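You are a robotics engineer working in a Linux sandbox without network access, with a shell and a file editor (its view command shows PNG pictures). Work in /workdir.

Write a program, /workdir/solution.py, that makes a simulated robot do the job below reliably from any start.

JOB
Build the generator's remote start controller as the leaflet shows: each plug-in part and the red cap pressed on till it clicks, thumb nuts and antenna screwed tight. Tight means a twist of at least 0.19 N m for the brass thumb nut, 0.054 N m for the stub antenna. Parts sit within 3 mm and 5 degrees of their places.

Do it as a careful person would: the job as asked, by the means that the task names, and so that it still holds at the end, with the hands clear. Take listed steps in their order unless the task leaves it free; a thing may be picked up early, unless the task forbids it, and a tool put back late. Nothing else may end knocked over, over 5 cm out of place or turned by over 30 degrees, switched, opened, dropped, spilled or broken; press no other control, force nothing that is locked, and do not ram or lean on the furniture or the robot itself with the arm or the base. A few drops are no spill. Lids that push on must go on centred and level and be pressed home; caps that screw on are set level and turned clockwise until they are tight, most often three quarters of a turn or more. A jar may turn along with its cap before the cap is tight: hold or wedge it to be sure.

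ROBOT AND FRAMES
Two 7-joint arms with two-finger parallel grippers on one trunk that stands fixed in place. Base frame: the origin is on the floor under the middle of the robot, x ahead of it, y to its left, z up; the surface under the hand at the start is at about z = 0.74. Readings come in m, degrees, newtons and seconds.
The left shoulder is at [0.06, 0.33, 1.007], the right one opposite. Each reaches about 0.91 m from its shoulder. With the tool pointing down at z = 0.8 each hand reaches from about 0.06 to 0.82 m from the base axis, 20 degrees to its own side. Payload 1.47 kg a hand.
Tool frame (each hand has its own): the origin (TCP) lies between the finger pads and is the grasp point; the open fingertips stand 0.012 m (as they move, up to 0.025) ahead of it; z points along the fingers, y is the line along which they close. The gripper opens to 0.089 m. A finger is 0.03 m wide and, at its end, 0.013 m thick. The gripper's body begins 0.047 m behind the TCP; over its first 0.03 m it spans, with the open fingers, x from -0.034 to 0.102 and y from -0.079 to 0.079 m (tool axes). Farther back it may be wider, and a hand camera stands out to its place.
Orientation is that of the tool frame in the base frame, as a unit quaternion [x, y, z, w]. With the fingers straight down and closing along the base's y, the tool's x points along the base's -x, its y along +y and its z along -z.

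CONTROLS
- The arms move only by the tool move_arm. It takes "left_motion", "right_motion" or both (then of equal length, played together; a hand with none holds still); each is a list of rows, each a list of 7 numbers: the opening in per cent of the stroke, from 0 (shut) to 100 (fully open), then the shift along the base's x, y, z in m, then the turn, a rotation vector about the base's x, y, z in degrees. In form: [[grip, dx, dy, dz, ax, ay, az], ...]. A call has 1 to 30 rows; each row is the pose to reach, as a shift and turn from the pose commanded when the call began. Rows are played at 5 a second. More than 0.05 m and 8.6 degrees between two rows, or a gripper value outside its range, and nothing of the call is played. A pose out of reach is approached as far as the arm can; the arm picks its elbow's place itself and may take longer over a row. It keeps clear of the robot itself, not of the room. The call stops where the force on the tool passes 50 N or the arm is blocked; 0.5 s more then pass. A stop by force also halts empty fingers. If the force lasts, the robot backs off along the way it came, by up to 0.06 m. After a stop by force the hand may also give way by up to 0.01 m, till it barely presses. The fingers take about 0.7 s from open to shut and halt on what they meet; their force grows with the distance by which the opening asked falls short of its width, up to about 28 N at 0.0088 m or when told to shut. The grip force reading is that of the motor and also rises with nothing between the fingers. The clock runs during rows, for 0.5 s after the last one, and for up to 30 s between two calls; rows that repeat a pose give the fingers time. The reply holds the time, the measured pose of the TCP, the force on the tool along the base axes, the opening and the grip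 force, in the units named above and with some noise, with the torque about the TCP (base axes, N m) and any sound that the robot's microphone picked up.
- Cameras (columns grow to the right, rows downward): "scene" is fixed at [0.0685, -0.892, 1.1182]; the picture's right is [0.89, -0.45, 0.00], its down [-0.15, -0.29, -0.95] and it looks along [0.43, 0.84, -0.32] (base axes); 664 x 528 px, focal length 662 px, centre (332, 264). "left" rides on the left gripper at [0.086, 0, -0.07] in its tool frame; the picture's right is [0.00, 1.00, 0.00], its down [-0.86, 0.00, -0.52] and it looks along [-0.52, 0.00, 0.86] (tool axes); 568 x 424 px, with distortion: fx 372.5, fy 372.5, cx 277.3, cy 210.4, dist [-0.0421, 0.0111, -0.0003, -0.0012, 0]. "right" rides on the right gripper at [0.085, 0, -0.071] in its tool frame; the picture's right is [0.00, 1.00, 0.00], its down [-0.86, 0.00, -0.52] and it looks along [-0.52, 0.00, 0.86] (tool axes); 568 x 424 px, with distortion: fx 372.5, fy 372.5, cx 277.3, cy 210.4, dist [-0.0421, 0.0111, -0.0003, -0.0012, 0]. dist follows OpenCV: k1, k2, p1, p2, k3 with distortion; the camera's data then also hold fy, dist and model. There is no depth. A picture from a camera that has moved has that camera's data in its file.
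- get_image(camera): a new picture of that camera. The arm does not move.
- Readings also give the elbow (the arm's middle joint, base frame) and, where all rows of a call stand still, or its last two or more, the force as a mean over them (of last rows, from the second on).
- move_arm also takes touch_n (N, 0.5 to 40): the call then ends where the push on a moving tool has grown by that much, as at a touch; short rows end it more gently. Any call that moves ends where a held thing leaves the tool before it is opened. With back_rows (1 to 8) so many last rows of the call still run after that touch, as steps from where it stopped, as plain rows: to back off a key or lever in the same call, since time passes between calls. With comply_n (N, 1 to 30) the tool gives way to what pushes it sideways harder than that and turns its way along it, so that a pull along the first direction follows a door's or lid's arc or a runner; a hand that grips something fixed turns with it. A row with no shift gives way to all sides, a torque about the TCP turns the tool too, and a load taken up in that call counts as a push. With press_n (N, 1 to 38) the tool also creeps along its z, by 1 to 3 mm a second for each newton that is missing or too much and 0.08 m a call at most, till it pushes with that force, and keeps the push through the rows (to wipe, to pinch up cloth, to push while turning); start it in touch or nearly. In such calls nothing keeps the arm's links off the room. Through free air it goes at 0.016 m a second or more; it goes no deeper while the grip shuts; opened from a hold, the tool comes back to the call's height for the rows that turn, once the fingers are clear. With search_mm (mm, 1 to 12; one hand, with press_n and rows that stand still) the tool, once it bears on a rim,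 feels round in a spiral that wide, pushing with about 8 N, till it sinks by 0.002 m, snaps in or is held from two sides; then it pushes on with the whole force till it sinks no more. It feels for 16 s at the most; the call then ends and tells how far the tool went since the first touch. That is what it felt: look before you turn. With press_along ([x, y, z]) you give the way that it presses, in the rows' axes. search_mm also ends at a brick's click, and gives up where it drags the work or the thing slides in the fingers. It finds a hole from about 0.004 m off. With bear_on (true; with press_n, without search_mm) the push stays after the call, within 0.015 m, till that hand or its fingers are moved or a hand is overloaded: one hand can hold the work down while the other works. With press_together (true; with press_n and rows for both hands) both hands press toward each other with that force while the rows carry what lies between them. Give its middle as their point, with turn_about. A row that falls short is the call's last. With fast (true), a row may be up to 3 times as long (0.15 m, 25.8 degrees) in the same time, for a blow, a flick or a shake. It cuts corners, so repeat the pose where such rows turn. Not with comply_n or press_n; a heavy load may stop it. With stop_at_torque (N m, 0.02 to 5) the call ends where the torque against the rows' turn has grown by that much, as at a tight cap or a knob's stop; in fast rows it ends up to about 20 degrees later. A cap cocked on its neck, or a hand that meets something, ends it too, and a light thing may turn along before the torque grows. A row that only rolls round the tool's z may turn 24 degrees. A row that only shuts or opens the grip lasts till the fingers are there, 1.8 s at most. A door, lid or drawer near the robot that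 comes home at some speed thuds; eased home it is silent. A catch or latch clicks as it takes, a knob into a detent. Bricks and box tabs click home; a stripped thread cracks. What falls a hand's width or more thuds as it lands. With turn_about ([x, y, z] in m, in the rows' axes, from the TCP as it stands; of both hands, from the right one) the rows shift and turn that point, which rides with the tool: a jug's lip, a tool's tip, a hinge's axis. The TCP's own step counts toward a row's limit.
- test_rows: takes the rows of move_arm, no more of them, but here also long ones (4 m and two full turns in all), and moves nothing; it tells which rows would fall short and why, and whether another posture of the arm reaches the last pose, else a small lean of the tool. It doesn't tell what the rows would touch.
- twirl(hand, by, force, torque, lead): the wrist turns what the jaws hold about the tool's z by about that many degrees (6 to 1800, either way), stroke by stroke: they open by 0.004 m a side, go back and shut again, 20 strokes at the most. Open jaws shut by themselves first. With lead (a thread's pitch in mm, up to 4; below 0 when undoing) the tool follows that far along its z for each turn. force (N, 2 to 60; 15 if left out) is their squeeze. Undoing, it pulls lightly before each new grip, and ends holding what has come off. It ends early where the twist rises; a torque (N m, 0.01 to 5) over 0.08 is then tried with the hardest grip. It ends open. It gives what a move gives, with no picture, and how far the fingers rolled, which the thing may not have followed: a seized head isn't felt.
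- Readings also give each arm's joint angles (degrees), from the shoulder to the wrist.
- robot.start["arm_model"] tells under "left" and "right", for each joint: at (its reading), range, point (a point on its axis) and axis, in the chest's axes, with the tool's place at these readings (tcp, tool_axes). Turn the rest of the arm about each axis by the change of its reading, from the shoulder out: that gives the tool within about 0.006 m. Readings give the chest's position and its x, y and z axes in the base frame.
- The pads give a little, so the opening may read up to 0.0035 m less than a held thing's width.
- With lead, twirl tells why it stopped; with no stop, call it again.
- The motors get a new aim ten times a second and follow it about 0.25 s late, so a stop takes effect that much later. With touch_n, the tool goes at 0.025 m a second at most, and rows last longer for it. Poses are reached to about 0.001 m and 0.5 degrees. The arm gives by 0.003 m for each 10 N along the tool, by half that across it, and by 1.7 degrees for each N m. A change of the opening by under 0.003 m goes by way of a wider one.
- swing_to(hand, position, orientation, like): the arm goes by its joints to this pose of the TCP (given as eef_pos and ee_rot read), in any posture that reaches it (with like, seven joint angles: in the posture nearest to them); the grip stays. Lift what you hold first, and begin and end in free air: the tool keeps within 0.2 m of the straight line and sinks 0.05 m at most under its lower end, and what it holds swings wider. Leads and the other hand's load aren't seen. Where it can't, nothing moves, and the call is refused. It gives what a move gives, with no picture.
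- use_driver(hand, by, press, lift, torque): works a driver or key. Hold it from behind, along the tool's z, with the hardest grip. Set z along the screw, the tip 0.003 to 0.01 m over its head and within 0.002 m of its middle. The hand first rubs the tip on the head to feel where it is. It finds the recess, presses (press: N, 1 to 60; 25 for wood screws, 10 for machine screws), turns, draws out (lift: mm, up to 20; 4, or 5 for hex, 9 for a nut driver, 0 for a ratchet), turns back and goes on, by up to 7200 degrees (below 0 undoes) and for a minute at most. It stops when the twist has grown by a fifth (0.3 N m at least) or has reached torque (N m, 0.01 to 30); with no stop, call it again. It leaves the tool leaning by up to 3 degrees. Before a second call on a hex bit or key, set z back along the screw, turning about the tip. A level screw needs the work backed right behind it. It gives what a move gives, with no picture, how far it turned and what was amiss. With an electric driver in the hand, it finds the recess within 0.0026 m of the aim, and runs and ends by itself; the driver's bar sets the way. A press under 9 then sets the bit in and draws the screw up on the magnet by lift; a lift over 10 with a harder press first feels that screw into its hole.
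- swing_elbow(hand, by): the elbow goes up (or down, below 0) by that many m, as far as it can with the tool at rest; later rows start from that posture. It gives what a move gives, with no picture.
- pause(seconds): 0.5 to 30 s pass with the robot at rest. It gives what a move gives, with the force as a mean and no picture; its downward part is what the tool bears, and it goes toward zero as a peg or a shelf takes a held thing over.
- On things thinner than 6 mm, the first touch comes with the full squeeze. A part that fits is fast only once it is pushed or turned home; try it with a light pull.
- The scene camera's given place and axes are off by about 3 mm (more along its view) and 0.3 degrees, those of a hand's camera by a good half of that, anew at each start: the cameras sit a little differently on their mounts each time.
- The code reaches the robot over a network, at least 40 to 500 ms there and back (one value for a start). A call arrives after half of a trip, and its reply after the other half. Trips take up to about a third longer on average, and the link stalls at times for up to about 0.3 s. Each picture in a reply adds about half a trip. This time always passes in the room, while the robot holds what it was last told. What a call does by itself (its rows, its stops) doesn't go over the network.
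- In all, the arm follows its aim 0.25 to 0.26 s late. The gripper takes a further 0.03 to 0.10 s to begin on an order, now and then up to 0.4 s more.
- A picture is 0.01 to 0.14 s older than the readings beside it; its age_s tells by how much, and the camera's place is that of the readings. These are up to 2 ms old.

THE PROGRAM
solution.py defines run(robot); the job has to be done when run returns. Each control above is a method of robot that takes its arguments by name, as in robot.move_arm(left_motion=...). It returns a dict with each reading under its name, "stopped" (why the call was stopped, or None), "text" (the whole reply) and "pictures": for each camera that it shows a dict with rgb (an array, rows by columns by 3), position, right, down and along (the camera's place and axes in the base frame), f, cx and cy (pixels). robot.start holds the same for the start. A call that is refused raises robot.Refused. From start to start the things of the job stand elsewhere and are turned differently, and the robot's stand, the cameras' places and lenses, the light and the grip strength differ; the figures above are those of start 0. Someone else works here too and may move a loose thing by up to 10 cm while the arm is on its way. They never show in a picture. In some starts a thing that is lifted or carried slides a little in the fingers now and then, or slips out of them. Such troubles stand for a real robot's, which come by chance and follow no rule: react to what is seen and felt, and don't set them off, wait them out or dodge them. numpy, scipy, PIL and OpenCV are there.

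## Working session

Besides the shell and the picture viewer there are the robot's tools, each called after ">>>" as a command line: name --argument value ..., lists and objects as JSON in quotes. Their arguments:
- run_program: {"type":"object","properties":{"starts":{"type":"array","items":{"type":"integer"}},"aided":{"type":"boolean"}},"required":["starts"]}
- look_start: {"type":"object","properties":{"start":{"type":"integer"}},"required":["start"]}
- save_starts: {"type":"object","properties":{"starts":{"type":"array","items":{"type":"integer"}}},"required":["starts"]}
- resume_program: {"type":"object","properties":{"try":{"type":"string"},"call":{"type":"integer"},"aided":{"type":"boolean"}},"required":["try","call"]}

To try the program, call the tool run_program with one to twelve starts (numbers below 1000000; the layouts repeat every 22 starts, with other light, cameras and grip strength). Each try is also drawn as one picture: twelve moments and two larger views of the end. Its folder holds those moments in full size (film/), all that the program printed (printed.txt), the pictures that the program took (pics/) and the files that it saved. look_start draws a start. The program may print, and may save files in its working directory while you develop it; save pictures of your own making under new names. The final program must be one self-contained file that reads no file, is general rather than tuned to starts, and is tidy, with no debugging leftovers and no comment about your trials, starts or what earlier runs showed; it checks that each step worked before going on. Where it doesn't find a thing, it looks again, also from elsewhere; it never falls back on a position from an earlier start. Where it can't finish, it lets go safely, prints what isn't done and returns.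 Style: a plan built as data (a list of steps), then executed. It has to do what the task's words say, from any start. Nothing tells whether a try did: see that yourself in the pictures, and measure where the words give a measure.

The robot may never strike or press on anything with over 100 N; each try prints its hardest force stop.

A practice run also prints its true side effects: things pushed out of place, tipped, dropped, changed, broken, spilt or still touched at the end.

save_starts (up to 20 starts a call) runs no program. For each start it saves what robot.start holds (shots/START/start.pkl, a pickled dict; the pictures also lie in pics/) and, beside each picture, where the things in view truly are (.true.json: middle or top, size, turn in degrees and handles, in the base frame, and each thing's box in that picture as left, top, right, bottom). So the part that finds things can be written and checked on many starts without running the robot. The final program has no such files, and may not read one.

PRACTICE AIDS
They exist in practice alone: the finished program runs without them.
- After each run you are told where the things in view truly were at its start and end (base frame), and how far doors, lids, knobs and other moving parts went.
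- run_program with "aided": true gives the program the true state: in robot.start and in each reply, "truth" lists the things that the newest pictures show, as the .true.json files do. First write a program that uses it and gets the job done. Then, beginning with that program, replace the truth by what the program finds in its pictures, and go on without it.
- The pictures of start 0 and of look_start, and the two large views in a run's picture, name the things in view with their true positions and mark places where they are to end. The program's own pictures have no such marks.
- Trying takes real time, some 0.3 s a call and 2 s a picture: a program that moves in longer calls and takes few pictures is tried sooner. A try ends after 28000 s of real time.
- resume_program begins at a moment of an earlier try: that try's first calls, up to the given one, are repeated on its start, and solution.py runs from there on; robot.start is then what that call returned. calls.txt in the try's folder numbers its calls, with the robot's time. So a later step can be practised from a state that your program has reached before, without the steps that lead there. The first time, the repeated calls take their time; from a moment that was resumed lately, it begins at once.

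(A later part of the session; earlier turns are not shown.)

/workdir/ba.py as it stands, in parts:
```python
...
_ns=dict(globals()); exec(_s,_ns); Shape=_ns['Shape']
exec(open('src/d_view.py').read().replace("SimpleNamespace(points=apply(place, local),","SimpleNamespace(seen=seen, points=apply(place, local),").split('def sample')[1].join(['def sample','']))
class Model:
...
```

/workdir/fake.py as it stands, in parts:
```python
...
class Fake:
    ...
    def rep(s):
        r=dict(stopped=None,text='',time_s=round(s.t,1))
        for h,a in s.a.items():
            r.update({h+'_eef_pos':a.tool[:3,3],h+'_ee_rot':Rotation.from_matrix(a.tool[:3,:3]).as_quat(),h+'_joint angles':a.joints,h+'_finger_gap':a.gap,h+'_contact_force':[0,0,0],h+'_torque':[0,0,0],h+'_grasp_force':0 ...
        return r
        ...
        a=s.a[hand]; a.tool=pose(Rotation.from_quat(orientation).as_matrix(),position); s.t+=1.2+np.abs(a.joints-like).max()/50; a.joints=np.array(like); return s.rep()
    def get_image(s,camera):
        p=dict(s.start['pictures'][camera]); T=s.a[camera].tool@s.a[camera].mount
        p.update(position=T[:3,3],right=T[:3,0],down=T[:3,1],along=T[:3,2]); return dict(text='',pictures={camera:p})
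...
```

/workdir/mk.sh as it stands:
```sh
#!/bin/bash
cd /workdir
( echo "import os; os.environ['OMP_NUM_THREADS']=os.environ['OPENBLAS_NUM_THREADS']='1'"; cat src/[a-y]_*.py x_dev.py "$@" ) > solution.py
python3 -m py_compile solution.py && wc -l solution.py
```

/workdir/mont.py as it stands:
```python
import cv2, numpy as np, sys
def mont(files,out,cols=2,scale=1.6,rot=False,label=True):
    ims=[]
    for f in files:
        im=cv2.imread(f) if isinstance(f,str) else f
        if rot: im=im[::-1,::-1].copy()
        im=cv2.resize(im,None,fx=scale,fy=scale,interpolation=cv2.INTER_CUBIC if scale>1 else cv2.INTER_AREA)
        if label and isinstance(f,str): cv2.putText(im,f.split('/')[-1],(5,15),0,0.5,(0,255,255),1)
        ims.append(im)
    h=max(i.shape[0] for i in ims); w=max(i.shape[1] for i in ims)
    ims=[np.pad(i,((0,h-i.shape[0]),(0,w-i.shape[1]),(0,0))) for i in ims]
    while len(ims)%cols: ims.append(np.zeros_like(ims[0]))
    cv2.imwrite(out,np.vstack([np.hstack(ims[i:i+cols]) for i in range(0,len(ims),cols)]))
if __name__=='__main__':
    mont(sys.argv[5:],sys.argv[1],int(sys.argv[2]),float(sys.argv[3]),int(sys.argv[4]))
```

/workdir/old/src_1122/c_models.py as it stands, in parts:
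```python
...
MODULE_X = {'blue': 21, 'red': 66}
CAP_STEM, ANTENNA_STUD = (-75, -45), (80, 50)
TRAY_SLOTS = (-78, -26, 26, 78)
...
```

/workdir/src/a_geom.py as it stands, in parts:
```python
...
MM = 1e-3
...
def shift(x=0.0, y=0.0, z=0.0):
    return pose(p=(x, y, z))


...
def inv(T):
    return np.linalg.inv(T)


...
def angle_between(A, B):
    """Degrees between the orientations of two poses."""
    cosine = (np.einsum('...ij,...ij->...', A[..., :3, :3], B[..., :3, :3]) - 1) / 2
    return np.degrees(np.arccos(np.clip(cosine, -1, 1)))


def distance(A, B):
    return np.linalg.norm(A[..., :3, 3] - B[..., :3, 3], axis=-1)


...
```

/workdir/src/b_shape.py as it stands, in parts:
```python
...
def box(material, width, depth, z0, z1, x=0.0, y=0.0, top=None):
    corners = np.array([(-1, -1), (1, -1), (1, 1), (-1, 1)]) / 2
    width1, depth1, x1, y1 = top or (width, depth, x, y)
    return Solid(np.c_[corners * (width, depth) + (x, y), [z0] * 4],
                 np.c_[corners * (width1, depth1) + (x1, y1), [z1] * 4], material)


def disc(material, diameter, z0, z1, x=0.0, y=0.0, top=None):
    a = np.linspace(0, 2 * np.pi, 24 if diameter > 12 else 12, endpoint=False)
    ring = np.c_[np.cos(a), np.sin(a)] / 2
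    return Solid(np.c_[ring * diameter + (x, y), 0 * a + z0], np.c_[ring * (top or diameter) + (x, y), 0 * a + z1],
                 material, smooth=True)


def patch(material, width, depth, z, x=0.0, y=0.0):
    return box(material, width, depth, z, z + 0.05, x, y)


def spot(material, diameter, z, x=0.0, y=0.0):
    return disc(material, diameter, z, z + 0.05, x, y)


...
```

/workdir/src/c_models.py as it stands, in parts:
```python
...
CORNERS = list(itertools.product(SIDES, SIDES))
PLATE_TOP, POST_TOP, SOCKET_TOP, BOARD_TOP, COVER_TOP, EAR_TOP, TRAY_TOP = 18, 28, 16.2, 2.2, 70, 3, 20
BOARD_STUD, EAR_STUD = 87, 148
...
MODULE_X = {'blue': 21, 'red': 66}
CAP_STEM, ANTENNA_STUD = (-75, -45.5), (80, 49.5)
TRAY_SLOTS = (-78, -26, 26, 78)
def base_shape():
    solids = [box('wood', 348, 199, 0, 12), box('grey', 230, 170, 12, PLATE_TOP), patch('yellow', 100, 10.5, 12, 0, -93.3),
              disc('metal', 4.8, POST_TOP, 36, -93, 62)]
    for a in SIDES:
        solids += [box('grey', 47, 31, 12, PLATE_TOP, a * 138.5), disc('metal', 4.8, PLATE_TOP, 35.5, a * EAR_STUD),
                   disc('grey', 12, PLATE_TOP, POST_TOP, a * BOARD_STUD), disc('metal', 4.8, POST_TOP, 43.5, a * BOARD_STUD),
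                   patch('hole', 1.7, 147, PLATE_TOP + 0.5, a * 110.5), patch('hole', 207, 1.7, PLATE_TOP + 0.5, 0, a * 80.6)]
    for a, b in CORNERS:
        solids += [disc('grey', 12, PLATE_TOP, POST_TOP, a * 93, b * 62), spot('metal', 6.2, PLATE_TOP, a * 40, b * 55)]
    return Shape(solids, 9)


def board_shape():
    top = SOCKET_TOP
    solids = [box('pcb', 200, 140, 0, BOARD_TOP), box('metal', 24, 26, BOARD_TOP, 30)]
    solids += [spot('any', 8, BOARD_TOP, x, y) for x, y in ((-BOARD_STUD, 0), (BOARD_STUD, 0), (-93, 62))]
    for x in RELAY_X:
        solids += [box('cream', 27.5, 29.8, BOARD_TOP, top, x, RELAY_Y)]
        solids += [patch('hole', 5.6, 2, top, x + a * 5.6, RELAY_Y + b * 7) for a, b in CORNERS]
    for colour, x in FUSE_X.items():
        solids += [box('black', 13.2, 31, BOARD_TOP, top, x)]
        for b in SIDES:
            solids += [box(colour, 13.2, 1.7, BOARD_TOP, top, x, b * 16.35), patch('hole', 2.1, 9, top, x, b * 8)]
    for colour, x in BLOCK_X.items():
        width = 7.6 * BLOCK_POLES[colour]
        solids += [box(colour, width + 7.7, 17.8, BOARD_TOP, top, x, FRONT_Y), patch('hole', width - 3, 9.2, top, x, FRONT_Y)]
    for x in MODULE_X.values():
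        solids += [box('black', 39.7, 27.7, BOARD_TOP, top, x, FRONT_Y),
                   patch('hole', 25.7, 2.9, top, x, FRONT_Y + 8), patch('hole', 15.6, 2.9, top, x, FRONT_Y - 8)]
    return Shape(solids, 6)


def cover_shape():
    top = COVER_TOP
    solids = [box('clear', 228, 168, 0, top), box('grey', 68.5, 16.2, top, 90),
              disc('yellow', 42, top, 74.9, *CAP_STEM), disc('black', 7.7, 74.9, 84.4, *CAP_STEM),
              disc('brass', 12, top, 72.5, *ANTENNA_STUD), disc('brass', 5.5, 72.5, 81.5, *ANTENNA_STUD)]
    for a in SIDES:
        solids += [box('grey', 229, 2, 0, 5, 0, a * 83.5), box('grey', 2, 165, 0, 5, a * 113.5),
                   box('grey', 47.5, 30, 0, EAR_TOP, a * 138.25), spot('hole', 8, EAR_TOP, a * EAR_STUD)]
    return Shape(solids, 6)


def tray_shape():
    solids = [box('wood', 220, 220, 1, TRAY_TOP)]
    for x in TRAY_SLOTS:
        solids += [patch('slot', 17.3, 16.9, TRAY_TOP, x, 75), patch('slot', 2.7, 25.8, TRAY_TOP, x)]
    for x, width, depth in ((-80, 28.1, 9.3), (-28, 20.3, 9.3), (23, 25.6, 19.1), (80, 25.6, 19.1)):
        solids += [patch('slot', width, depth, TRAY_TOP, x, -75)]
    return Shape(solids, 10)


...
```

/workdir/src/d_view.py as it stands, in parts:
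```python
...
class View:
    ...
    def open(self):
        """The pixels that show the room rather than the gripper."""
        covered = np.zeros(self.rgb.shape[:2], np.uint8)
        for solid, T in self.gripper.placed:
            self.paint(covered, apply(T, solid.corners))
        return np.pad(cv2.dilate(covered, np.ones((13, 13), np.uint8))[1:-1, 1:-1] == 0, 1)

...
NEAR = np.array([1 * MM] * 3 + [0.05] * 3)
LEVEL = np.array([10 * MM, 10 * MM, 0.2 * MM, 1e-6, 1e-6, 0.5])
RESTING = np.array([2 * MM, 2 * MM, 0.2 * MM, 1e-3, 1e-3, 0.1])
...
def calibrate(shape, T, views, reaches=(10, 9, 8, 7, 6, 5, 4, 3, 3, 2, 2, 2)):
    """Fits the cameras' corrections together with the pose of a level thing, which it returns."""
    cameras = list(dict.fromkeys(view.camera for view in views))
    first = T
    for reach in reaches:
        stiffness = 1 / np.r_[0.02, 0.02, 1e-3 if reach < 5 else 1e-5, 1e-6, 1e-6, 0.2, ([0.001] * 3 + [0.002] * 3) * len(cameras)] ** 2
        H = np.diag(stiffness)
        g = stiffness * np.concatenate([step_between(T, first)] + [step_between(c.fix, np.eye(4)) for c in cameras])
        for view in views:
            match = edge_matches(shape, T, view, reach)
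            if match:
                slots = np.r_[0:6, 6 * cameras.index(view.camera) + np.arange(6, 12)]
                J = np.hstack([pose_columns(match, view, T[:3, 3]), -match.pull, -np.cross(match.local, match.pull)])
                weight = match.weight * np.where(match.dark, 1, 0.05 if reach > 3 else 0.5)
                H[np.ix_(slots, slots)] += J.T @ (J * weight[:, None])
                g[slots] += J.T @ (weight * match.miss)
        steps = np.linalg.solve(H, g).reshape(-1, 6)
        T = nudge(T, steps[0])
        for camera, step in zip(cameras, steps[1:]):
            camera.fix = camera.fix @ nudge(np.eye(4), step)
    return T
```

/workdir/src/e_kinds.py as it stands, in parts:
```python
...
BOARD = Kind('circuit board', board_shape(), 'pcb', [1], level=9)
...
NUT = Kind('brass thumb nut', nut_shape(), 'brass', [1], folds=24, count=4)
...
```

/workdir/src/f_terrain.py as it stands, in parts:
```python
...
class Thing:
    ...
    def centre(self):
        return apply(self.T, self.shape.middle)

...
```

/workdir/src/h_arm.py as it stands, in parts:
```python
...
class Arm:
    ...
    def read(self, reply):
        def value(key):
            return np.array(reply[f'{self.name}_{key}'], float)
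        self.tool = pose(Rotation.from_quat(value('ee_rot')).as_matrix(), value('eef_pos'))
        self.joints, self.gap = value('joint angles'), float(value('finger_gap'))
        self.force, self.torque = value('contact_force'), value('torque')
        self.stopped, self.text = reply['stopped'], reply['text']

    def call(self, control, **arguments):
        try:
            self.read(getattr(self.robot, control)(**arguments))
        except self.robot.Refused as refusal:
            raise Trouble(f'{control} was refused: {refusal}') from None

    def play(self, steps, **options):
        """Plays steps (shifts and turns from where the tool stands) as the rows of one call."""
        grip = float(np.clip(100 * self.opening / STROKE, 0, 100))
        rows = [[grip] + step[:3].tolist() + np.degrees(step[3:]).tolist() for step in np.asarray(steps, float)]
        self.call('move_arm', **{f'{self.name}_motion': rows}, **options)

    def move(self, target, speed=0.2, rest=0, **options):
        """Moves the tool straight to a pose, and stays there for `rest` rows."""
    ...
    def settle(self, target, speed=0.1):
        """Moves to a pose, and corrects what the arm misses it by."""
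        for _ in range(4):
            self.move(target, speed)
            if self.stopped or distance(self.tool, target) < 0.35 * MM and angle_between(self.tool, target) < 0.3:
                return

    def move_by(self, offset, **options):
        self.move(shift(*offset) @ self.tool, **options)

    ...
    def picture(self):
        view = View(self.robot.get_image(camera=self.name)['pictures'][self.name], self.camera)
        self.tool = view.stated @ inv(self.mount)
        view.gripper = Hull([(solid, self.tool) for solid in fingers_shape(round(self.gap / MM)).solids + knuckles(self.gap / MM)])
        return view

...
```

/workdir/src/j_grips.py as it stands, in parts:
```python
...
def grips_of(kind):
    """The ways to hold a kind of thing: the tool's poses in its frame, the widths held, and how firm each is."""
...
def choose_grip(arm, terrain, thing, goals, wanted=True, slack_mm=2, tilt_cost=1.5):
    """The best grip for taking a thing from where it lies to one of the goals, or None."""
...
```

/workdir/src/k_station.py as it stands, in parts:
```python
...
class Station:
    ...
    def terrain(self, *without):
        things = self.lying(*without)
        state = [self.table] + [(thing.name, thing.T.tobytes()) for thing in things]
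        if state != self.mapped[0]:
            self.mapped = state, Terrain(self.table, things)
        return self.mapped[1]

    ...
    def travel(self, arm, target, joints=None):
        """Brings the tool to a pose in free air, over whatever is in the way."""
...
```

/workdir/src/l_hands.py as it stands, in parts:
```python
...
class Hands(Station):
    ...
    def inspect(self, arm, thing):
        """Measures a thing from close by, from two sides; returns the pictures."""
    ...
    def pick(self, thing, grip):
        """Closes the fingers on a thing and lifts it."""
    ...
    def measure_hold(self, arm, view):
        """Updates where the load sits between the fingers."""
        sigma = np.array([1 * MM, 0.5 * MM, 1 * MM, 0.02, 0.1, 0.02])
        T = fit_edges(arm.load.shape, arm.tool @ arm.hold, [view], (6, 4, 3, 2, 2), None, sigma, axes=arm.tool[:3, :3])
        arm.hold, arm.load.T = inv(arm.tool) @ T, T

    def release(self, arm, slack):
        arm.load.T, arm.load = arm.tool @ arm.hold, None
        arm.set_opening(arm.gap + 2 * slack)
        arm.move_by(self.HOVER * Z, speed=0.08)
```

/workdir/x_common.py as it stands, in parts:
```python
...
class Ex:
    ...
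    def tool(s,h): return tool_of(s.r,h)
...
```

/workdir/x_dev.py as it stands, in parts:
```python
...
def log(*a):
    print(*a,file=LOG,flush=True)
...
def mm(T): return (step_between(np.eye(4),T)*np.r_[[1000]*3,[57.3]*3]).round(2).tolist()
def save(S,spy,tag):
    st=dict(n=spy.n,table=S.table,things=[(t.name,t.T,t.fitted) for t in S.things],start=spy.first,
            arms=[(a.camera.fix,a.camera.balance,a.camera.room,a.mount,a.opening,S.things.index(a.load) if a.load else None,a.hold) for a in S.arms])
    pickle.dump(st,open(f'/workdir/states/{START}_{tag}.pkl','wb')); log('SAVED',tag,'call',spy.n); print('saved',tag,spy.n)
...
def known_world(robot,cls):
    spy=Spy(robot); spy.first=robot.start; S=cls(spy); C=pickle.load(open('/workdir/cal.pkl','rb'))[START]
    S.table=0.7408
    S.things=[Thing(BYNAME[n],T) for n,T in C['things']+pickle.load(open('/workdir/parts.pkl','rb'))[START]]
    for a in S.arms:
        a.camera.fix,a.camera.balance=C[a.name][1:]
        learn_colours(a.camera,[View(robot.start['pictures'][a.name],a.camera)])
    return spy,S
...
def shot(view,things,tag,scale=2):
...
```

```bash
cd /workdir && python3 - <<'E'
import re,numpy as np
np.set_printoptions(precision=1,suppress=True)
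L=open('runs/012_start3/log.txt').read().split('\n')
cmd=None;n=0;E=[]
for l in L:
    m=re.match(r'(\d+) (swing|move_) r .*?p \[(.*?)\]',l)
    if not m: continue
    p=np.array(eval(m[3]))
    if m[2]=='swing': cmd=p; out=[]; E.append(out); continue
    if cmd is None: continue
    if 'touch_n' in l or 'press' in l: cmd=None; continue
    to=np.array(eval(re.search(r"'to': (\[.*?\])",l)[1])); nn=int(re.search(r"'n': (\d+)",l)[1])
    cmd=cmd+to[1:4]; out.append(f'n{nn} d{np.linalg.norm(to[1:4]):.0f} {p-cmd}')
for o in E[8:]: print(' | '.join(o))
E
```

```text
n1 d0 [0.4 0.3 0.4]
n1 d0 [ 0.  -0.1 -0.1]
n1 d0 [-0.6 -0.7 -0.3] | n2 d30 [-0.6 -1.   0.8] | n1 d1 [-0.6 -1.2  1. ] | n1 d0 [-0.7 -1.1 -0.1] | n1 d1 [-0.1 -0.3  0.4]
n3 d44 [-0.7  0.1 -0.4] | n1 d1 [-0.5 -0.6 -0.7] | n1 d1 [-0.4 -0.6 -0.1] | n1 d1 [-0.5 -0.4 -0.3] | n1 d3 [ 0.  -0.3 -0.2] | n1 d1 [ 0.1 -0.  -0.1] | n1 d0 [-0.9  0.1 -0.1] | n1 d1 [-0.4 -0.3 -0.2]
n1 d0 [0.1 0.  0.2]
n1 d0 [-0.3  0.2 -0.2]
n1 d0 [-0.3 -0.2 -0.2] | n2 d30 [-0.5  0.3  0.6] | n1 d1 [-1.2 -0.5 -0.1] | n1 d1 [-1.2  0.1  0.4] | n1 d1 [-0.6 -0.4 -0. ]
n3 d44 [ 0.5 -0.4  1. ] | n1 d1 [ 0.8 -1.   0.5] | n1 d1 [ 0.8 -1.2  0.8] | n1 d5 [ 1.4 -1.1  1.2] | n1 d1 [ 1.5 -0.3  1.5] | n1 d1 [1.6 0.3 1.6] | n1 d1 [1.7 1.1 1.6]
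n1 d0 [0.2 0.2 0. ]
n1 d0 [-0.1  0.   0.1]
n1 d0 [-0.1 -0.2  0.2] | n2 d30 [-0.4 -0.3 -0.3] | n1 d1 [-0.3 -0.9 -0.2] | n1 d1 [-0.2 -1.5 -0.1] | n1 d1 [-0.1 -0.8 -0.1]
n3 d44 [-0.6 -0.6  0.4] | n1 d1 [-0.8 -1.   0.9] | n1 d1 [-0.7 -0.9  0.5] | n1 d0 [-1.1 -0.7 -0.7] | n1 d4 [ 0.  -0.4  0.7] | n1 d1 [-0.8 -1.   0.5] | n1 d1 [-1.2 -0.9  0.1] | n1 d1 [-0.5  0.4  0.6]
n1 d0 [0.  0.2 0.3]
n1 d0 [-0.4 -0.4 -0.2]
n1 d0 [ 0.   0.  -0.2] | n2 d31 [ 0.4  0.2 -0.1] | n1 d1 [ 0.4 -0.2 -0.5] | n1 d1 [ 0.   0.4 -0.1] | n1 d1 [-0.1  0.   0.5]
n3 d45 [ 0.9  0.  -0.1] | n1 d1 [ 1.7 -0.2 -0.1] | n1 d1 [0.9 0.3 0.1] | n1 d1 [1.9 0.1 0.5] | n1 d5 [ 2.1 -0.4 -1. ] | n1 d2 [ 1.6 -0.8  0.3] | n1 d1 [ 2.4 -0.6 -0.4] | n1 d1 [ 1.3 -0.2 -1.2]
n1 d30 [ 0.6 -0.2 -0.1] | n1 d0 [ 0.5 -0.8 -0.1]
n1 d0 [-0.1  0.  -0.1]
n1 d0 [-0.2 -0.1 -0.2] | n2 d30 [ 0.   0.4 -0.1]
n2 d60 [-0.4 -0.4 -0.7] | n3 d44 [-1.1  0.5 -0.8] | n1 d1 [-1.2 -0.4 -1. ] | n1 d1 [ 0.1 -0.9 -0.3] | n1 d2 [-0.4  0.1 -0.7] | n1 d6 [ 0.6 -0.2  0.4] | n1 d1 [-0.2 -0.2 -0.1] | n1 d1 [ 0.3 -0.1 -0.4] | n1 d1 [-0.1 -0.7  0. ]
```

```bash
cd /workdir && python3 - <<'E'
s=open('src/c_models.py').read()
s=s.replace("18, 28, 16.2, 2.2, 70, 3, 20","18, 28, 16.2, 2.2, 70, 3.5, 20").replace("(-75, -45.5), (80, 49.5)","(-75, -45), (80, 50)")
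s=s.replace("box('wood', 348, 199, 0, 12), box('grey', 230, 170, 12, PLATE_TOP), patch('yellow', 100, 10.5, 12, 0, -93.3)","box('wood', 349, 199.4, 0, 12), box('grey', 230.3, 170.3, 12, PLATE_TOP), patch('yellow', 100.4, 12, 12, 0, -93.6)")
s=s.replace("POST_TOP, 36, -93, 62","POST_TOP, 35.4, -93, 62").replace("box('grey', 47, 31, 12, PLATE_TOP, a * 138.5), disc('metal', 4.8, PLATE_TOP, 35.5,","box('grey', 47.2, 31.2, 12, PLATE_TOP, a * 138.3), disc('metal', 4.8, PLATE_TOP, 35.2,").replace("disc('metal', 4.8, POST_TOP, 43.5,","disc('metal', 5, POST_TOP, 43.1,")
s=s.replace("patch('hole', 1.7, 147, PLATE_TOP + 0.5, a * 110.5), patch('hole', 207, 1.7, PLATE_TOP + 0.5, 0, a * 80.6)","patch('hole', 1.8, 147.8, PLATE_TOP + 0.3, a * 110.45), patch('hole', 207.6, 1.8, PLATE_TOP + 0.3, 0, a * 80.45)").replace("spot('metal', 6.2, PLATE_TOP","spot('metal', 5.8, PLATE_TOP")
s=s.replace("box('pcb', 200, 140, 0, BOARD_TOP)","box('pcb', 199.8, 139.3, 0, BOARD_TOP)").replace("patch('hole', 5.6, 2, top, x + a","patch('hole', 5.6, 2.2, top, x + a").replace("patch('hole', 2.1, 9, top","patch('hole', 2.3, 9, top")
s=s.replace("box('grey', 68.5, 16.2, top, 90)","box('grey', 68.3, 16.1, top, 89.3)").replace("disc('brass', 12, top, 72.5, *ANTENNA_STUD), disc('brass', 5.5, 72.5, 81.5, *ANTENNA_STUD)","disc('brass', 13, top, 72.8, *ANTENNA_STUD), disc('brass', 5, 72.8, 81.1, *ANTENNA_STUD)")
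s=s.replace("box('grey', 229, 2, 0, 5, 0, a * 83.5), box('grey', 2, 165, 0, 5, a * 113.5),\n                   box('grey', 47.5, 30, 0, EAR_TOP, a * 138.25), spot('hole', 8, EAR_TOP, a * EAR_STUD)","box('grey', 228, 2, 0, 6, 0, a * 83), box('grey', 2, 164, 0, 6, a * 113),\n                   box('grey', 47.8, 30, 0, EAR_TOP, a * 137.9), spot('hole', 8, EAR_TOP, a * EAR_STUD)")
s=s.replace("box('wood', 220, 220, 1, TRAY_TOP)","box('wood', 220, 220, 2, TRAY_TOP)")
open('src/c_models.py','w').write(s)
s=open('src/d_view.py').read()
s=s.replace("1e-3 if reach < 5 else 1e-5, 1e-6","1e-6, 1e-6").replace("([0.001] * 3 + [0.002] * 3)","([0.0015] * 3 + [0.002] * 3)")
open('src/d_view.py','w').write(s)
s=open('src/h_arm.py').read()
s=s.replace("for _ in range(4):\n            self.move(target, speed)\n            if self.stopped or distance(self.tool, target) < 0.35 * MM and angle_between(self.tool, target) < 0.3:","for _ in range(3):\n            self.move(target, speed)\n            if self.stopped or distance(self.tool, target) < 0.7 * MM and angle_between(self.tool, target) < 0.4:")
open('src/h_arm.py','w').write(s)
E
sed -i 's/0\.7408/0.74/g; s/0\.7412/0.741/' t2.py t3.py t4.py x_dev.py
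python3 - <<'E'
import json,glob
print(sorted({t['foot_top_z'][0] for f in glob.glob('/workdir/shots/*/pics/000_scene.true.json') for t in json.load(open(f))['things'] if t['name'] in('circuit board','clear cover')}))
E
time python3 t2.py | cut -c1-170
```

```text
[0.74]
1 0.73 0.77 0.73 | err [1. 0.] -0.6 0.63 | err [0. 1.] -0.2 0.51 | leaf [-13. 334.] -1 0.6 | tray [324.  17.] 1 0.67 | peg  [-301.  145.] -6 0.64 24
0 0.6 0.77 0.79 | err [ 0. -0.] 0.1 0.74 | err [-0.  0.] 0.2 0.57 | leaf [ -0. 346.] 0 0.6 | tray [325.  14.] 0 0.75 | peg  [-321.  146.] 2 0.66 24
2 0.76 0.82 0.78 | err [1. 1.] -0.5 0.49 | err [1. 0.] 0.2 0.52 | leaf [ 35. 342.] 1 0.56 | tray [325.  18.] 1 0.75 | peg  [-375.  137.] -1 0.4 22
3 0.54 0.8 0.76 | err [-1.  1.] 0.1 0.7 | err [-0.  1.] 0.6 0.58 | leaf [ -2. 345.] 0 0.63 | tray [325.  15.] 0 0.82 | peg  [-331.  165.] 10 0.63 23
4 0.47 0.78 0.71 | err [-1. -0.] -0.1 0.68 | err [-0.  0.] -0.2 0.57 | leaf [ 25. 324.] 1 0.67 | tray [330.   2.] 1 0.79 | peg  [-370.  155.] 8 0.59 23
5 0.69 0.81 0.84 | err [ 1. -1.] -0.2 0.8 | err [ 1. -0.] 0.1 0.67 | leaf [  5. 343.] 2 0.66 | tray [326.  15.] 0 0.8 | peg  [-329.  153.] 0 0.74 24
6 0.66 0.78 0.83 | err [ 0. -0.] -0.1 0.8 | err [ 1. -0.] -0.1 0.63 | leaf [  2. 345.] 0 0.58 | tray [325.  14.] 0 0.72 | peg  [-325.  150.] 0 0.72 22
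7 0.62 0.78 0.8 | err [ 0. -1.] -0.2 0.72 | err [1. 0.] 0.2 0.59 | leaf [-61. 328.] -2 0.61 | tray [325.  13.] 0 0.77 | peg  [-302.  140.] -6 0.62 22
8 0.57 0.7 0.77 | err [-1.  1.] 0.2 0.68 | err [0. 1.] 0.6 0.6 | leaf [ 21. 332.] -1 0.75 | tray [326.  13.] 0 0.78 | peg  [-358.  184.] 3 0.6 23
9 0.64 0.82 0.8 | err [-0.  1.] 0.0 0.79 | err [-1.  0.] -0.1 0.68 | leaf [ -2. 344.] 0 0.66 | tray [325.  15.] 0 0.84 | peg  [-325.  150.] 0 0.64 23
10 0.57 0.77 0.68 | err [0. 1.] 0.3 0.6 | err [-0.  0.] 0.3 0.56 | leaf [ -3. 345.] 0 0.71 | tray [325.  16.] 0 0.79 | peg  [-368.  158.] -1 0.57 22
11 0.59 0.8 0.77 | err [-0. -0.] 0.3 0.71 | err [-0. -1.] -0.2 0.6 | leaf [-12. 348.] 0 0.62 | tray [325.  14.] 0 0.76 | peg  [-327.  161.] 13 0.59 23
12 0.56 0.78 0.75 | err [ 1. -1.] 0.1 0.45 | err [ 1. -1.] -0.7 0.53 | leaf [ -5. 345.] 1 0.57 | tray [325.  18.] 1 0.83 | peg  [-327.  147.] 0 0.43 24
13 0.68 0.79 0.75 | err [-1.  1.] 0.1 0.65 | err [-0.  0.] -0.3 0.54 | leaf [  2. 345.] 0 0.66 | tray [325.  14.] 0 0.79 | peg  [-345.  163.] -3 0.52 24
14 0.73 0.81 0.84 | err [ 0. -0.] 0.0 0.77 | err [ 0. -1.] 0.2 0.68 | leaf [  2. 346.] 0 0.63 | tray [325.  15.] 0 0.86 | peg  [-343.  183.] -7 0.66 24
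15 0.66 0.78 0.74 | err [-0. -0.] -0.3 0.77 | err [1. 0.] 0.5 0.65 | leaf [  1. 350.] 0 0.57 | tray [326.  15.] 0 0.74 | peg  [-295.  228.] 18 0.69 24
17 0.63 0.79 0.8 | err [-1.  0.] -0.2 0.71 | err [ 0. -0.] 0.0 0.58 | leaf [ 38. 334.] 3 0.66 | tray [326.  17.] 0 0.83 | peg  [-318.  157.] 1 0.65 20
16 0.53 0.82 0.82 | err [-0. -0.] 0.0 0.73 | err [-0.  0.] 0.3 0.55 | leaf [-17. 344.] 0 0.6 | tray [324.  15.] 0 0.78 | peg  [-357.  189.] 22 0.58 21
18 0.6 0.75 0.73 | err [-0. -1.] 0.8 0.58 | err [ 1. -1.] 0.2 0.52 | leaf [ -1. 346.] 1 0.61 | tray [325.  13.] -1 0.77 | peg  [-365.  131.] -1 0.5 21
19 0.64 0.79 0.78 | err [-0. -0.] 0.2 0.69 | err [-1. -0.] 0.5 0.58 | leaf [ 11. 343.] -2 0.61 | tray [325.  15.] 0 0.79 | peg  [-337.  148.] 9 0.59 21
20 0.67 0.77 0.8 | err [ 0. -0.] 0.3 0.75 | err [ 1. -0.] 0.2 0.62 | leaf [-17. 342.] -2 0.62 | tray [326.  16.] 0 0.82 | peg  [-328.  136.] 4 0.49 21
21 0.59 0.8 0.81 | err [-1. -0.] 0.1 0.79 | err [-0.  0.] -0.1 0.64 | leaf [  2. 345.] 0 0.71 | tray [326.  43.] -1 0.8 | peg  [-326.  224.] -24 0.7 21
real	4m13.106s
user	8m15.665s
sys	0m4.916s
```

```bash
cd /workdir && time python3 t3.py | cut -c1-330
```

```text
1 18 47 sa e3 tilt0/0 dy0 o3.4 s0.46 | cr e2 tilt0/0 dy-6 o1.9 s0.43 | gtb e3 tilt0/0 dy-3 o2.3 s0.44 | otb e6 tilt90/0 dy9 o2.5 s0.29 | gbf e8 tilt90/46 dy-3 o2.4 s0.21 13
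0 18 53 otb e2 tilt90/0 dy-125 o3.7 s0.40 14
3 18 51 rmc e3 tilt0/0 dy0 o4.3 s0.54 | rtm e1 tilt70/79 dy0 o2.0 s0.52 | btn e3 tilt0/0 dy0 o2.5 s0.39 | gbf e14 tilt87/122 dy0 o2.1 s0.26 15
2 18 57 gtb e2 tilt90/62 dy0 o2.8 s0.36 | otb e2 tilt90/0 dy-57 o3.1 s0.35 | sa e3 tilt0/0 dy0 o3.3 s0.43 17
4 18 43 cr e1 tilt0/0 dy8 o2.7 s0.56 | bwm e3 tilt39/49 dy-2 o2.2 s0.40 | cr e2 tilt0/0 dy-7 o1.7 s0.51 12
5 18 48 cr e1 tilt0/0 dy6 o1.9 s0.53 | otb e2 tilt0/0 dy-173 o3.0 s0.43 | gtb e4 tilt90/0 dy113 o2.7 s0.33 15
6 18 43 cr e3 tilt0/0 dy-3 o2.5 s0.49 | sa e3 tilt0/0 dy0 o3.4 s0.58 | bwm e2 tilt90/79 dy0 o1.0 s0.44 13
7 18 49 rmc e3 tilt54/16 dy0 o3.6 s0.22 | sa e3 tilt0/0 dy0 o3.5 s0.57 | cr e2 tilt0/0 dy-6 o2.6 s0.42 | btn e5 tilt36/138 dy0 o2.5 s0.38 15
8 18 43 cr e2 tilt0/0 dy-5 o2.3 s0.41 | cr e3 tilt0/0 dy7 o2.3 s0.41 | sa e3 tilt0/0 dy0 o3.5 s0.58 | gtb e3 tilt90/0 dy-40 o2.1 s0.24 13
9 18 57 rmc e3 tilt0/0 dy0 o4.2 s0.59 | cr e3 tilt90/90 dy0 o2.8 s0.45 | sa e3 tilt0/0 dy0 o3.6 s0.58 | rbf e3 tilt87/87 dy0 o3.1 s0.44 15
10 18 51 rmc e5 tilt0/10 dy0 o4.1 s0.38 | cr e0 tilt0/0 dy-8 o2.9 s0.42 | sa e3 tilt0/0 dy0 o3.4 s0.47 | bbf e14 tilt87/122 dy0 o2.0 s0.34 14
11 18 52 rtm e1 tilt39/45 dy-6 o2.0 s0.52 | cr e7 tilt180/0 dy-2 o1.1 s0.37 | gbf e326 tilt0/58 dy51 o2.9 s0.42 | gtb e329 tilt180/0 dy128 o1.1 s0.23 15
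12 18 55 cr e3 tilt0/0 dy2 o2.3 s0.52 | rbf e3 tilt87/87 dy0 o3.0 s0.58 | cr e1 tilt0/0 dy6 o2.0 s0.48 | otb e2 tilt0/0 dy176 o3.3 s0.48 | sa e3 tilt0/0 dy0 o3.1 s0.48 | bbf e4 tilt87/81 dy0 o2.3 s0.36 | btn e4 tilt0/0 dy0 o3.2 s0.42 15
13 18 43 rmc e3 tilt0/0 dy0 o4.1 s0.50 | cr e3 tilt0/0 dy-2 o2.0 s0.55 | cr e2 tilt0/0 dy-8 o2.3 s0.42 | sa e3 tilt0/0 dy0 o3.4 s0.52 | otb e2 tilt90/0 dy-116 o3.5 s0.42 | gbf e3 tilt87/87 dy0 o2.6 s0.37 | ybf e12 tilt87/107 dy0 o1.0 s0.36 12
14 18 50 gtb e4 tilt180/0 dy6 o1.8 s0.35 16
15 18 45 cr e1 tilt0/0 dy-8 o2.6 s0.46 | rmc e3 tilt0/0 dy0 o4.4 s0.49 | bwm e1 tilt0/0 dy8 o1.7 s0.36 | gtb e3 tilt75/0 dy3 o2.2 s0.33 | btn e3 tilt0/0 dy0 o3.0 s0.61 13
16 18 46 cr e2 tilt0/0 dy-7 o3.3 s0.52 | cr e1 tilt0/0 dy-6 o2.1 s0.54 | btn e3 tilt0/0 dy0 o3.4 s0.60 14
17 18 50 cr e1 tilt0/0 dy11 o1.7 s0.41 | ybf e6 tilt87/87 dy0 o0.7 s0.30 14
18 17 45 cr e5 tilt180/52 dy-72 o2.0 s0.25 13
19 18 46 cr e1 tilt90/71 dy0 o2.4 s0.34 | otb e1 tilt0/0 dy-164 o2.7 s0.35 | btn e1 tilt36/46 dy0 o2.6 s0.40 13
20 18 43 gtb e2 tilt90/0 dy-128 o2.3 s0.33 14
21 18 43 sa e812 tilt90/0 dy0 o2.2 s0.23 | gbf e2 tilt87/110 dy0 o2.3 s0.32 | cr e3 tilt0/0 dy-5 o1.4 s0.43 | btn e21 tilt36/0 dy0 o3.0 s0.39 | bwm e2 tilt64/57 dy-52 o1.1 s0.30 13
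real	2m54.400s
user	5m37.534s
sys	0m4.531s
```

```bash
cd /workdir && cat > x_t3.py <<'E'
def run(robot):
    spy,S=known_world(robot,Hands)
    base,board=S.things[:2]; a=S.left
    def where(tag,goal): log('AT',tag,mm(inv(goal)@a.tool@a.hold))
    S.inspect(a,base); views=S.inspect(a,board)
    goal=base.T@shift(z=POST_TOP*MM)
    G=grips_of(BOARD)
    g=choose_grip(a,S.terrain(board),board,goal[None],np.abs(G.poses[:,0,1])>0.9); log(mm(g.pose),g.width)
    S.pick(board,g)
    S.travel(a,shift(z=0.045)@goal@inv(a.hold))
    a.settle(shift(z=0.02)@goal@inv(a.hold))
    h0=a.hold; v=a.picture(); S.measure_hold(a,v); log('hold change',mm(inv(h0)@a.hold)); shot(v,[board,base],'hover')
    a.settle(shift(x=0.0025,z=0.018)@goal@inv(a.hold)); where('hover',goal)
    a.move_by(-0.022*Z,speed=0.012,touch_n=3); where('touch',goal)
    a.play(np.zeros((2,6)),press_n=10,search_mm=4,press_along=[0,0,-1]); where('search',goal)
    S.release(a,4*MM)
    v=S.inspect(a,board); log('rel after',mm(inv(goal)@board.T)); shot(v[0],[board,base],'placed')
    a.play(np.zeros((1,6)))
    save(S,spy,'board')
    nut=max([t for t in S.things if t.kind is NUT],key=lambda t:t.centre[1])
    views=S.inspect(a,nut); log('NUT',mm(nut.T)); shot(views[0],[nut],'nuta'); shot(views[1],[nut],'nutb')
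    goal=base.T@shift(-BOARD_STUD*MM,0,(POST_TOP+BOARD_TOP)*MM)
    G=grips_of(NUT)
    g=choose_grip(a,S.terrain(nut),nut,goal@NUT.symmetries,(G.leans==0)&(G.asides==0),slack_mm=2); log('GRIP',mm(g.pose),g.width,g.slack,mm(inv(base.T)@g.goal))
    S.pick(nut,g); goal=g.goal
    S.travel(a,shift(z=0.05)@goal@inv(a.hold))
    a.settle(shift(z=0.017)@goal@inv(a.hold))
    v=a.picture(); shot(v,[nut,board],'nuthover')
    a.settle(shift(z=0.015)@goal@inv(a.hold)); where('hover',goal)
    a.move_by(-0.018*Z,speed=0.008,touch_n=3); where('touch',goal)
    v=a.picture(); nut.T=a.tool@a.hold; shot(v,[nut,board],'nuttouch')
    a.play(np.zeros((2,6)),press_n=8,search_mm=3,press_along=[0,0,-1]); where('search',goal)
    v=a.picture(); nut.T=a.tool@a.hold; shot(v,[nut,board],'nutsearch')
    a.play(np.zeros((1,6)))
    save(S,spy,'nut')
    for k in range(3):
        a.call('twirl',hand=a.name,by=40,force=15,torque=0.25,lead=0.8); where('twirl',goal); log(a.joints)
    v=a.picture(); shot(v,[nut,board],'twirled')
E
./mk.sh x_t3.py && timeout 300 python3 - <<'E'
import re
s=open('/workdir/fake.py').read()
if 'twirl' not in s:
    s=s.replace("    def get_image","    def twirl(s,**kw): return s.rep()\n    def pause(s,**kw): return s.rep()\n    def get_image"); open('/workdir/fake.py','w').write(s)
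E
python3 fake.py 3; tail -3 /tmp/fake_start3/log.txt | cut -c1-200
```

```text
1535 solution.py
saved board 35
40 move_ l 61.9 {'n': 1, 'to': [9, 0.0, 0.0, 0.0, 0.0, 0.0, 0.0]} p [625.5, 463.5, 838.2] F [0, 0, 0] T [0, 0, 0] g 8.0 0
41 pic l
NUT [642.83, 419.36, 774.86, -38.53, 108.12, 51.4]Traceback (most recent call last):
  File "/workdir/fake.py", line 30, in <module>
    S['run'](Fake())
    ~~~~~~~~^^^^^^^^
  File "/workdir/solution.py", line 1521, in run
    g=choose_grip(a,S.terrain(nut),nut,goal@NUT.symmetries,(G.leans==0)&(G.asides==0),slack_mm=2); log('GRIP',mm(g.pose),g.width,g.slack,mm(inv(base.T)@g.goal))
                                                                                                                 ^^^^^^
AttributeError: 'NoneType' object has no attribute 'pose'
```

>>> run_program --starts '[3]' --aided true

```text
start 3: the program ran to its end; ended at 154 s after 73 calls; force stops 0; side effects: sc board is still touched; sc nut3 is still touched; picture: runs/014_start3/film.png
truly, at the start (base frame, m): circuit board middle [0.511, 0.363, 0.755], turned -88.0 degrees; clear cover middle [0.777, 0.017, 0.785], turned -92.0 degrees; cube relay middle [0.457, -0.127, 0.772], turned -153.0 degrees; cube relay middle [0.419, -0.451, 0.76], turned 60.0 degrees; cube relay middle [0.55, -0.467, 0.76], turned 74.0 degrees; cube relay middle [0.666, -0.076, 0.751], turned 53.0 degrees; yellow blade fuse middle [0.701, -0.242, 0.744], turned 6.0 degrees; green blade fuse middle [0.651, -0.027, 0.753], turned -180.0 degrees; red blade fuse middle [0.428, -0.368, 0.744], turned -121.0 degrees; blue blade fuse middle [0.798, -0.32, 0.744], turned 150.0 degrees; green terminal block middle [0.595, -0.198, 0.753], turned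 113.0 degrees; orange terminal block middle [0.699, -0.152, 0.751], turned -45.0 degrees; blue wireless module middle [0.683, -0.487, 0.75], turned -104.0 degrees; red timer module middle [0.7, -0.377, 0.752], turned 66.0 degrees; stub antenna middle [0.731, 0.386, 0.8], turned -80.0 degrees; red mushroom cap middle [0.58, 0.146, 0.764], turned 18.0 degrees
truly, at the end (base frame, m): circuit board middle [0.546, -0.001, 0.783], turned -90.0 degrees; clear cover middle [0.777, 0.017, 0.785], turned -92.0 degrees; cube relay middle [0.457, -0.127, 0.772], turned -153.0 degrees; cube relay middle [0.419, -0.451, 0.76], turned 60.0 degrees; cube relay middle [0.55, -0.467, 0.76], turned 74.0 degrees; cube relay middle [0.666, -0.076, 0.751], turned 53.0 degrees; yellow blade fuse middle [0.701, -0.242, 0.744], turned 6.0 degrees; red blade fuse middle [0.428, -0.368, 0.744], turned -121.0 degrees; blue blade fuse middle [0.798, -0.32, 0.744], turned 150.0 degrees; green terminal block middle [0.595, -0.198, 0.753], turned 113.0 degrees; orange terminal block middle [0.699, -0.152, 0.751], turned -45.0 degrees; blue wireless module middle [0.683, -0.487, 0.75], turned -104.0 degrees; red timer module middle [0.7, -0.377, 0.752], turned 66.0 degrees; stub antenna middle [0.731, 0.386, 0.8], turned -80.0 degrees; red mushroom cap middle [0.58, 0.146, 0.764], turned 18.0 degrees; brass thumb nut middle [0.803, 0.221, 0.747], turned 164.0 degrees
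saved board 41
saved nut 69
```

```bash
cd /workdir && cut -c1-330 runs/014_start3/log.txt | sed -n '22,200p' | grep -v "pic l\|swing"; cd runs/014_start3; python3 ../../mont.py /workdir/v/a.jpg 2 0.7 0 o_nuta.jpg o_nuthover.jpg o_nutsearch.jpg o_twirled.jpg
```

```text
21 move_ l 36.0 {'n': 1, 'to': [0, 0.0, 0.0, 0.0, 0.0, 0.0, 0.0]} p [512.2, 363.7, 780.3] F [1.1, -0.1, 0.5] T [0.01, 0.01, 0.0] g 23.9 27.4
22 move_ l 37.3 {'n': 3, 'to': [0, 0.0, 0.0, 45.0, 0.0, 0.0, 0.0]} p [512.0, 363.4, 826.0] F [0.1, 0.3, -3.2] T [0.05, 0.04, 0.0] g 23.9 28.2
24 move_ l 40.4 {'n': 2, 'to': [0, -0.3, -0.2, -24.7, 0.1, 0.1, 0.1]} p [545.9, 1.1, 829.2] F [0.0, 0.7, -1.5] T [0.02, 0.0, 0.0] g 23.9 27.6
25 move_ l 41.2 {'n': 1, 'to': [0, -0.3, 0.1, -0.7, 0.1, 0.0, -0.0]} p [545.2, 1.8, 828.7] F [0.2, 0.4, -2.2] T [-0.01, -0.01, 0.04] g 23.9 27.8
26 move_ l 42.1 {'n': 1, 'to': [0, 0.4, -0.6, -0.2, 0.0, 0.0, -0.0]} p [546.1, 0.4, 828.2] F [0.3, -0.3, -1.4] T [-0.01, -0.02, 0.0] g 23.9 27.9
hold change [0.69, 0.37, 0.05, -0.16, -0.26, 0.03]
28 move_ l 43.4 {'n': 1, 'to': [0, 2.3, 0.1, -2.1, 0.1, -0.3, 0.0]} p [547.5, 0.0, 826.5] F [0.1, 0.0, -2.1] T [0.03, -0.04, 0.0] g 23.9 28.1
29 move_ l 44.2 {'n': 1, 'to': [0, 0.1, 1.6, -0.0, -0.3, 0.1, 0.1]} p [547.5, 1.7, 826.0] F [0.5, 0.7, -1.9] T [0.01, -0.01, -0.02] g 23.9 28.4
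30 move_ l 45.1 {'n': 1, 'to': [0, 0.1, -0.1, 0.5, 0.4, -0.2, -0.1]} p [548.5, 2.3, 826.2] F [-0.5, -0.4, -2.0] T [0.01, 0.0, -0.03] g 23.9 27.4
AT hover [-0.63, 3.58, 17.7, 0.3, -0.03, 0.06]
31 move_ l 46.6 {'touch_n': 3, 'n': 10, 'to': [0, 0.0, 0.0, -22.0, 0.0, 0.0, 0.0]} p [548.1, 1.5, 824.7] F [0.2, -0.6, -3.0] T [0.01, 0.0, -0.01] g 23.9 27.9 stopped in row 4 (left hand): TOUCH; 
AT touch [0.17, 3.18, 16.2, 0.3, -0.03, 0.06]
32 move_ l 53.7 {'press_n': 10, 'search_mm': 4, 'press_along': [0, 0, -1], 'n': 2, 'to': [0, 0.0, 0.0, 0.0, 0.0, 0.0, 0.0]} p [544.4, -0.7, 807.9] F [0.8, 0.1, -2.0] T [0.0, 0.0, -0.01] g 23.9 28.0 the left tool went since the first touch: [-0.0043, -0.0018, -0.0163] stopped in row 2 (left hand): it sank and bears again, or is h
AT search [2.45, -0.69, -0.59, 0.07, -0.15, -0.06]
33 move_ l 54.8 {'n': 1, 'to': [36, 0.0, 0.0, 0.0, 0.0, 0.0, 0.0]} p [544.8, -0.9, 808.0] F [-0.1, 0.4, 0.3] T [-0.01, -0.01, 0.0] g 31.5 0.1
34 move_ l 56.1 {'n': 3, 'to': [36, 0.0, 0.0, 45.0, 0.0, 0.0, 0.0]} p [545.0, -0.6, 852.6] F [0.2, -0.5, 0.2] T [0.02, -0.01, 0.01] g 31.5 0.0
36 move_ l 61.6 {'n': 1, 'to': [36, 0.0, 0.0, 0.0, 0.0, 0.0, 0.0]} p [481.5, -1.6, 934.4] F [-0.7, 0.1, 0.4] T [0.01, 0.05, 0.02] g 31.5 0.1
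39 move_ l 69.2 {'n': 1, 'to': [36, 0.0, 0.0, 0.0, 0.0, 0.0, 0.0]} p [531.5, 60.5, 934.0] F [0.3, 0.4, -0.4] T [-0.01, 0.01, 0.02] g 31.5 0.0
rel after [1.09, 0.59, -0.14, 0.07, -0.15, 0.01]
41 move_ l 70.7 {'n': 1, 'to': [36, 0.0, 0.0, 0.0, 0.0, 0.0, 0.0]} p [531.5, 60.5, 934.0] F [-0.8, -0.2, 0.4] T [-0.01, -0.03, -0.03] g 31.5 0.0
SAVED board call 41
43 move_ l 73.5 {'n': 1, 'to': [36, 0.0, 0.0, 0.0, 0.0, 0.0, 0.0]} p [610.7, 449.4, 837.8] F [-0.1, 0.4, 0.4] T [-0.01, 0.03, 0.0] g 31.5 0.0
46 move_ l 77.1 {'n': 1, 'to': [36, 0.0, 0.0, 0.0, 0.0, 0.0, 0.0]} p [625.6, 463.5, 838.4] F [-0.3, 0.0, 0.1] T [-0.01, 0.03, 0.02] g 31.5 0.2
NUT [629.08, 444.85, 739.86, 0.01, 0.0, -2.31]
GRIP [0.0, 0.0, 29.5, 180.01, 0.0, 0.0] 0.024 0.006 [-87.0, 0.0, 30.2, 0.0, -0.0, 0.0]
49 move_ l 80.6 {'n': 1, 'to': [40, 0.0, 0.0, 0.0, 0.0, 0.0, 0.0]} p [629.1, 444.9, 814.6] F [-0.2, 0.3, -0.1] T [-0.03, 0.01, -0.01] g 35.5 0.1
51 move_ l 81.9 {'n': 2, 'to': [40, 0.5, 0.0, -30.0, -0.1, -0.2, 0.2]} p [628.2, 444.9, 785.7] F [0.2, -0.2, 0.1] T [0.03, -0.01, 0.02] g 35.5 0.0
52 move_ l 82.8 {'n': 1, 'to': [40, 0.9, -0.1, -1.3, -0.1, 0.1, -0.2]} p [629.9, 446.0, 783.7] F [-0.2, 1.1, -0.6] T [0.01, 0.01, 0.01] g 35.5 0.1
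53 move_ l 83.7 {'n': 1, 'to': [40, -0.8, -1.2, 0.7, 0.1, 0.5, 0.1]} p [629.0, 443.8, 783.7] F [-0.8, 0.5, 0.4] T [-0.01, 0.01, -0.01] g 35.5 0.0
54 move_ l 85.2 {'touch_n': 5, 'n': 4, 'to': [40, 0.1, 1.0, -14.3, -0.0, -0.3, 0.1]} p [629.4, 444.8, 769.5] F [-0.1, -0.2, -0.4] T [-0.01, 0.03, 0.0] g 35.5 0.0
55 move_ l 86.4 {'n': 1, 'to': [0, 0.0, 0.0, 0.0, 0.0, 0.0, 0.0]} p [629.3, 444.8, 769.5] F [-0.3, 0.2, 0.0] T [-0.03, -0.04, -0.02] g 25.0 27.7
56 move_ l 87.7 {'n': 3, 'to': [0, 0.0, 0.0, 45.0, 0.0, 0.0, 0.0]} p [629.6, 444.5, 815.1] F [0.0, -0.2, -0.9] T [0.02, -0.01, -0.01] g 25.0 27.8
58 move_ l 93.3 {'n': 2, 'to': [0, -0.2, 0.1, -32.8, 0.1, 0.1, 0.2]} p [544.2, 88.4, 813.6] F [-0.4, 1.0, 2.0] T [0.01, -0.01, -0.03] g 25.0 27.7
59 move_ l 94.2 {'n': 1, 'to': [0, -0.1, -0.1, 1.2, -0.1, 0.1, -0.4]} p [543.8, 88.7, 815.4] F [-0.6, -0.5, -0.3] T [-0.02, 0.03, -0.02] g 25.0 28.4
60 move_ l 95.0 {'n': 1, 'to': [0, 0.3, -0.4, -0.6, -0.1, 0.1, 0.2]} p [543.9, 88.7, 815.3] F [0.0, 0.1, 0.3] T [0.01, -0.02, -0.01] g 25.0 28.0
62 move_ l 96.2 {'n': 1, 'to': [0, -0.0, -1.0, -3.0, -0.2, 0.0, 0.2]} p [544.3, 87.4, 813.7] F [0.0, 1.5, 2.1] T [0.01, 0.01, -0.01] g 25.0 27.9
63 move_ l 97.2 {'n': 1, 'to': [0, -0.2, 0.9, -0.9, 0.1, -0.4, -0.4]} p [543.9, 87.3, 813.0] F [2.2, -1.5, 2.0] T [-0.04, -0.06, 0.01] g 25.0 27.9
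64 move_ l 98.1 {'n': 1, 'to': [0, 0.2, 1.0, -0.2, 0.5, 0.5, 0.6]} p [544.3, 87.3, 813.2] F [1.8, -2.7, 1.8] T [-0.08, -0.07, 0.0] g 25.0 27.9
AT hover [1.04, 0.07, 15.4, -0.24, -0.08, 0.32]
65 move_ l 99.3 {'touch_n': 3, 'n': 12, 'to': [0, 0.0, 0.0, -18.0, 0.0, 0.0, 0.0]} p [544.5, 86.7, 811.9] F [3.1, -1.8, -1.5] T [-0.12, -0.12, 0.0] g 25.0 28.0 stopped in row 2 (left hand): TOUCH; 
AT touch [1.6, 0.31, 14.1, -0.16, 0.0, 0.4]
67 move_ l 117.3 {'press_n': 8, 'search_mm': 3, 'press_along': [0, 0, -1], 'n': 2, 'to': [0, 0.0, 0.0, 0.0, 0.0, 0.0, 0.0]} p [545.1, 85.5, 804.2] F [-0.6, -1.5, 6.4] T [-0.06, -0.07, -0.08] g 25.0 27.4 the left tool went since the first touch: [0.0002, -0.0008, -0.0019]
AT search [1.79, 0.57, 6.42, -0.81, 1.95, 0.4]
69 move_ l 118.6 {'n': 1, 'to': [0, 0.0, 0.0, 0.0, 0.0, 0.0, 0.0]} p [545.1, 85.5, 804.2] F [0.3, -1.2, 6.6] T [-0.06, -0.01, -0.03] g 25.0 28.0
SAVED nut call 69
70 twirl l 130.0 {'by': 40, 'force': 15, 'torque': 0.25, 'lead': 0.8} p [545.4, 87.2, 804.1] F [-0.4, 2.2, 0.4] T [0.05, -0.02, 0.01] g 38.1 0.1 fingers rolled: 22.0 strokes: 2 stopped: the twist at the wrist rose to the torque asked for
AT twirl [-0.1, 1.11, 6.32, -0.73, 2.21, -25.24]
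[ -4.6  32.   35.4 108.2 -26.7  49.3 -70.2]
71 twirl l 141.7 {'by': 40, 'force': 15, 'torque': 0.25, 'lead': 0.8} p [546.1, 91.6, 803.1] F [-1.1, 2.8, -1.0] T [0.07, -0.03, 0.04] g 37.7 0.1 fingers rolled: 2.0 strokes: 2 stopped: the twist at the wrist rose to the torque asked for
AT twirl [-4.57, 1.87, 5.32, -0.82, 2.31, -35.57]
[ -6.3  32.4  36.9 108.5 -28.   49.4 -79.9]
72 twirl l 153.6 {'by': 40, 'force': 15, 'torque': 0.25, 'lead': 0.8} p [547.9, 93.0, 802.9] F [-1.3, 4.1, 0.5] T [0.07, 0.01, -0.04] g 37.2 0.0 fingers rolled: 8.0 strokes: 2 stopped: the twist at the wrist rose to the torque asked for
AT twirl [-6.02, 4.02, 5.12, -0.41, 2.58, -47.52]
[ -7.9  32.8  38.4 108.9 -30.   49.  -90.7]
```

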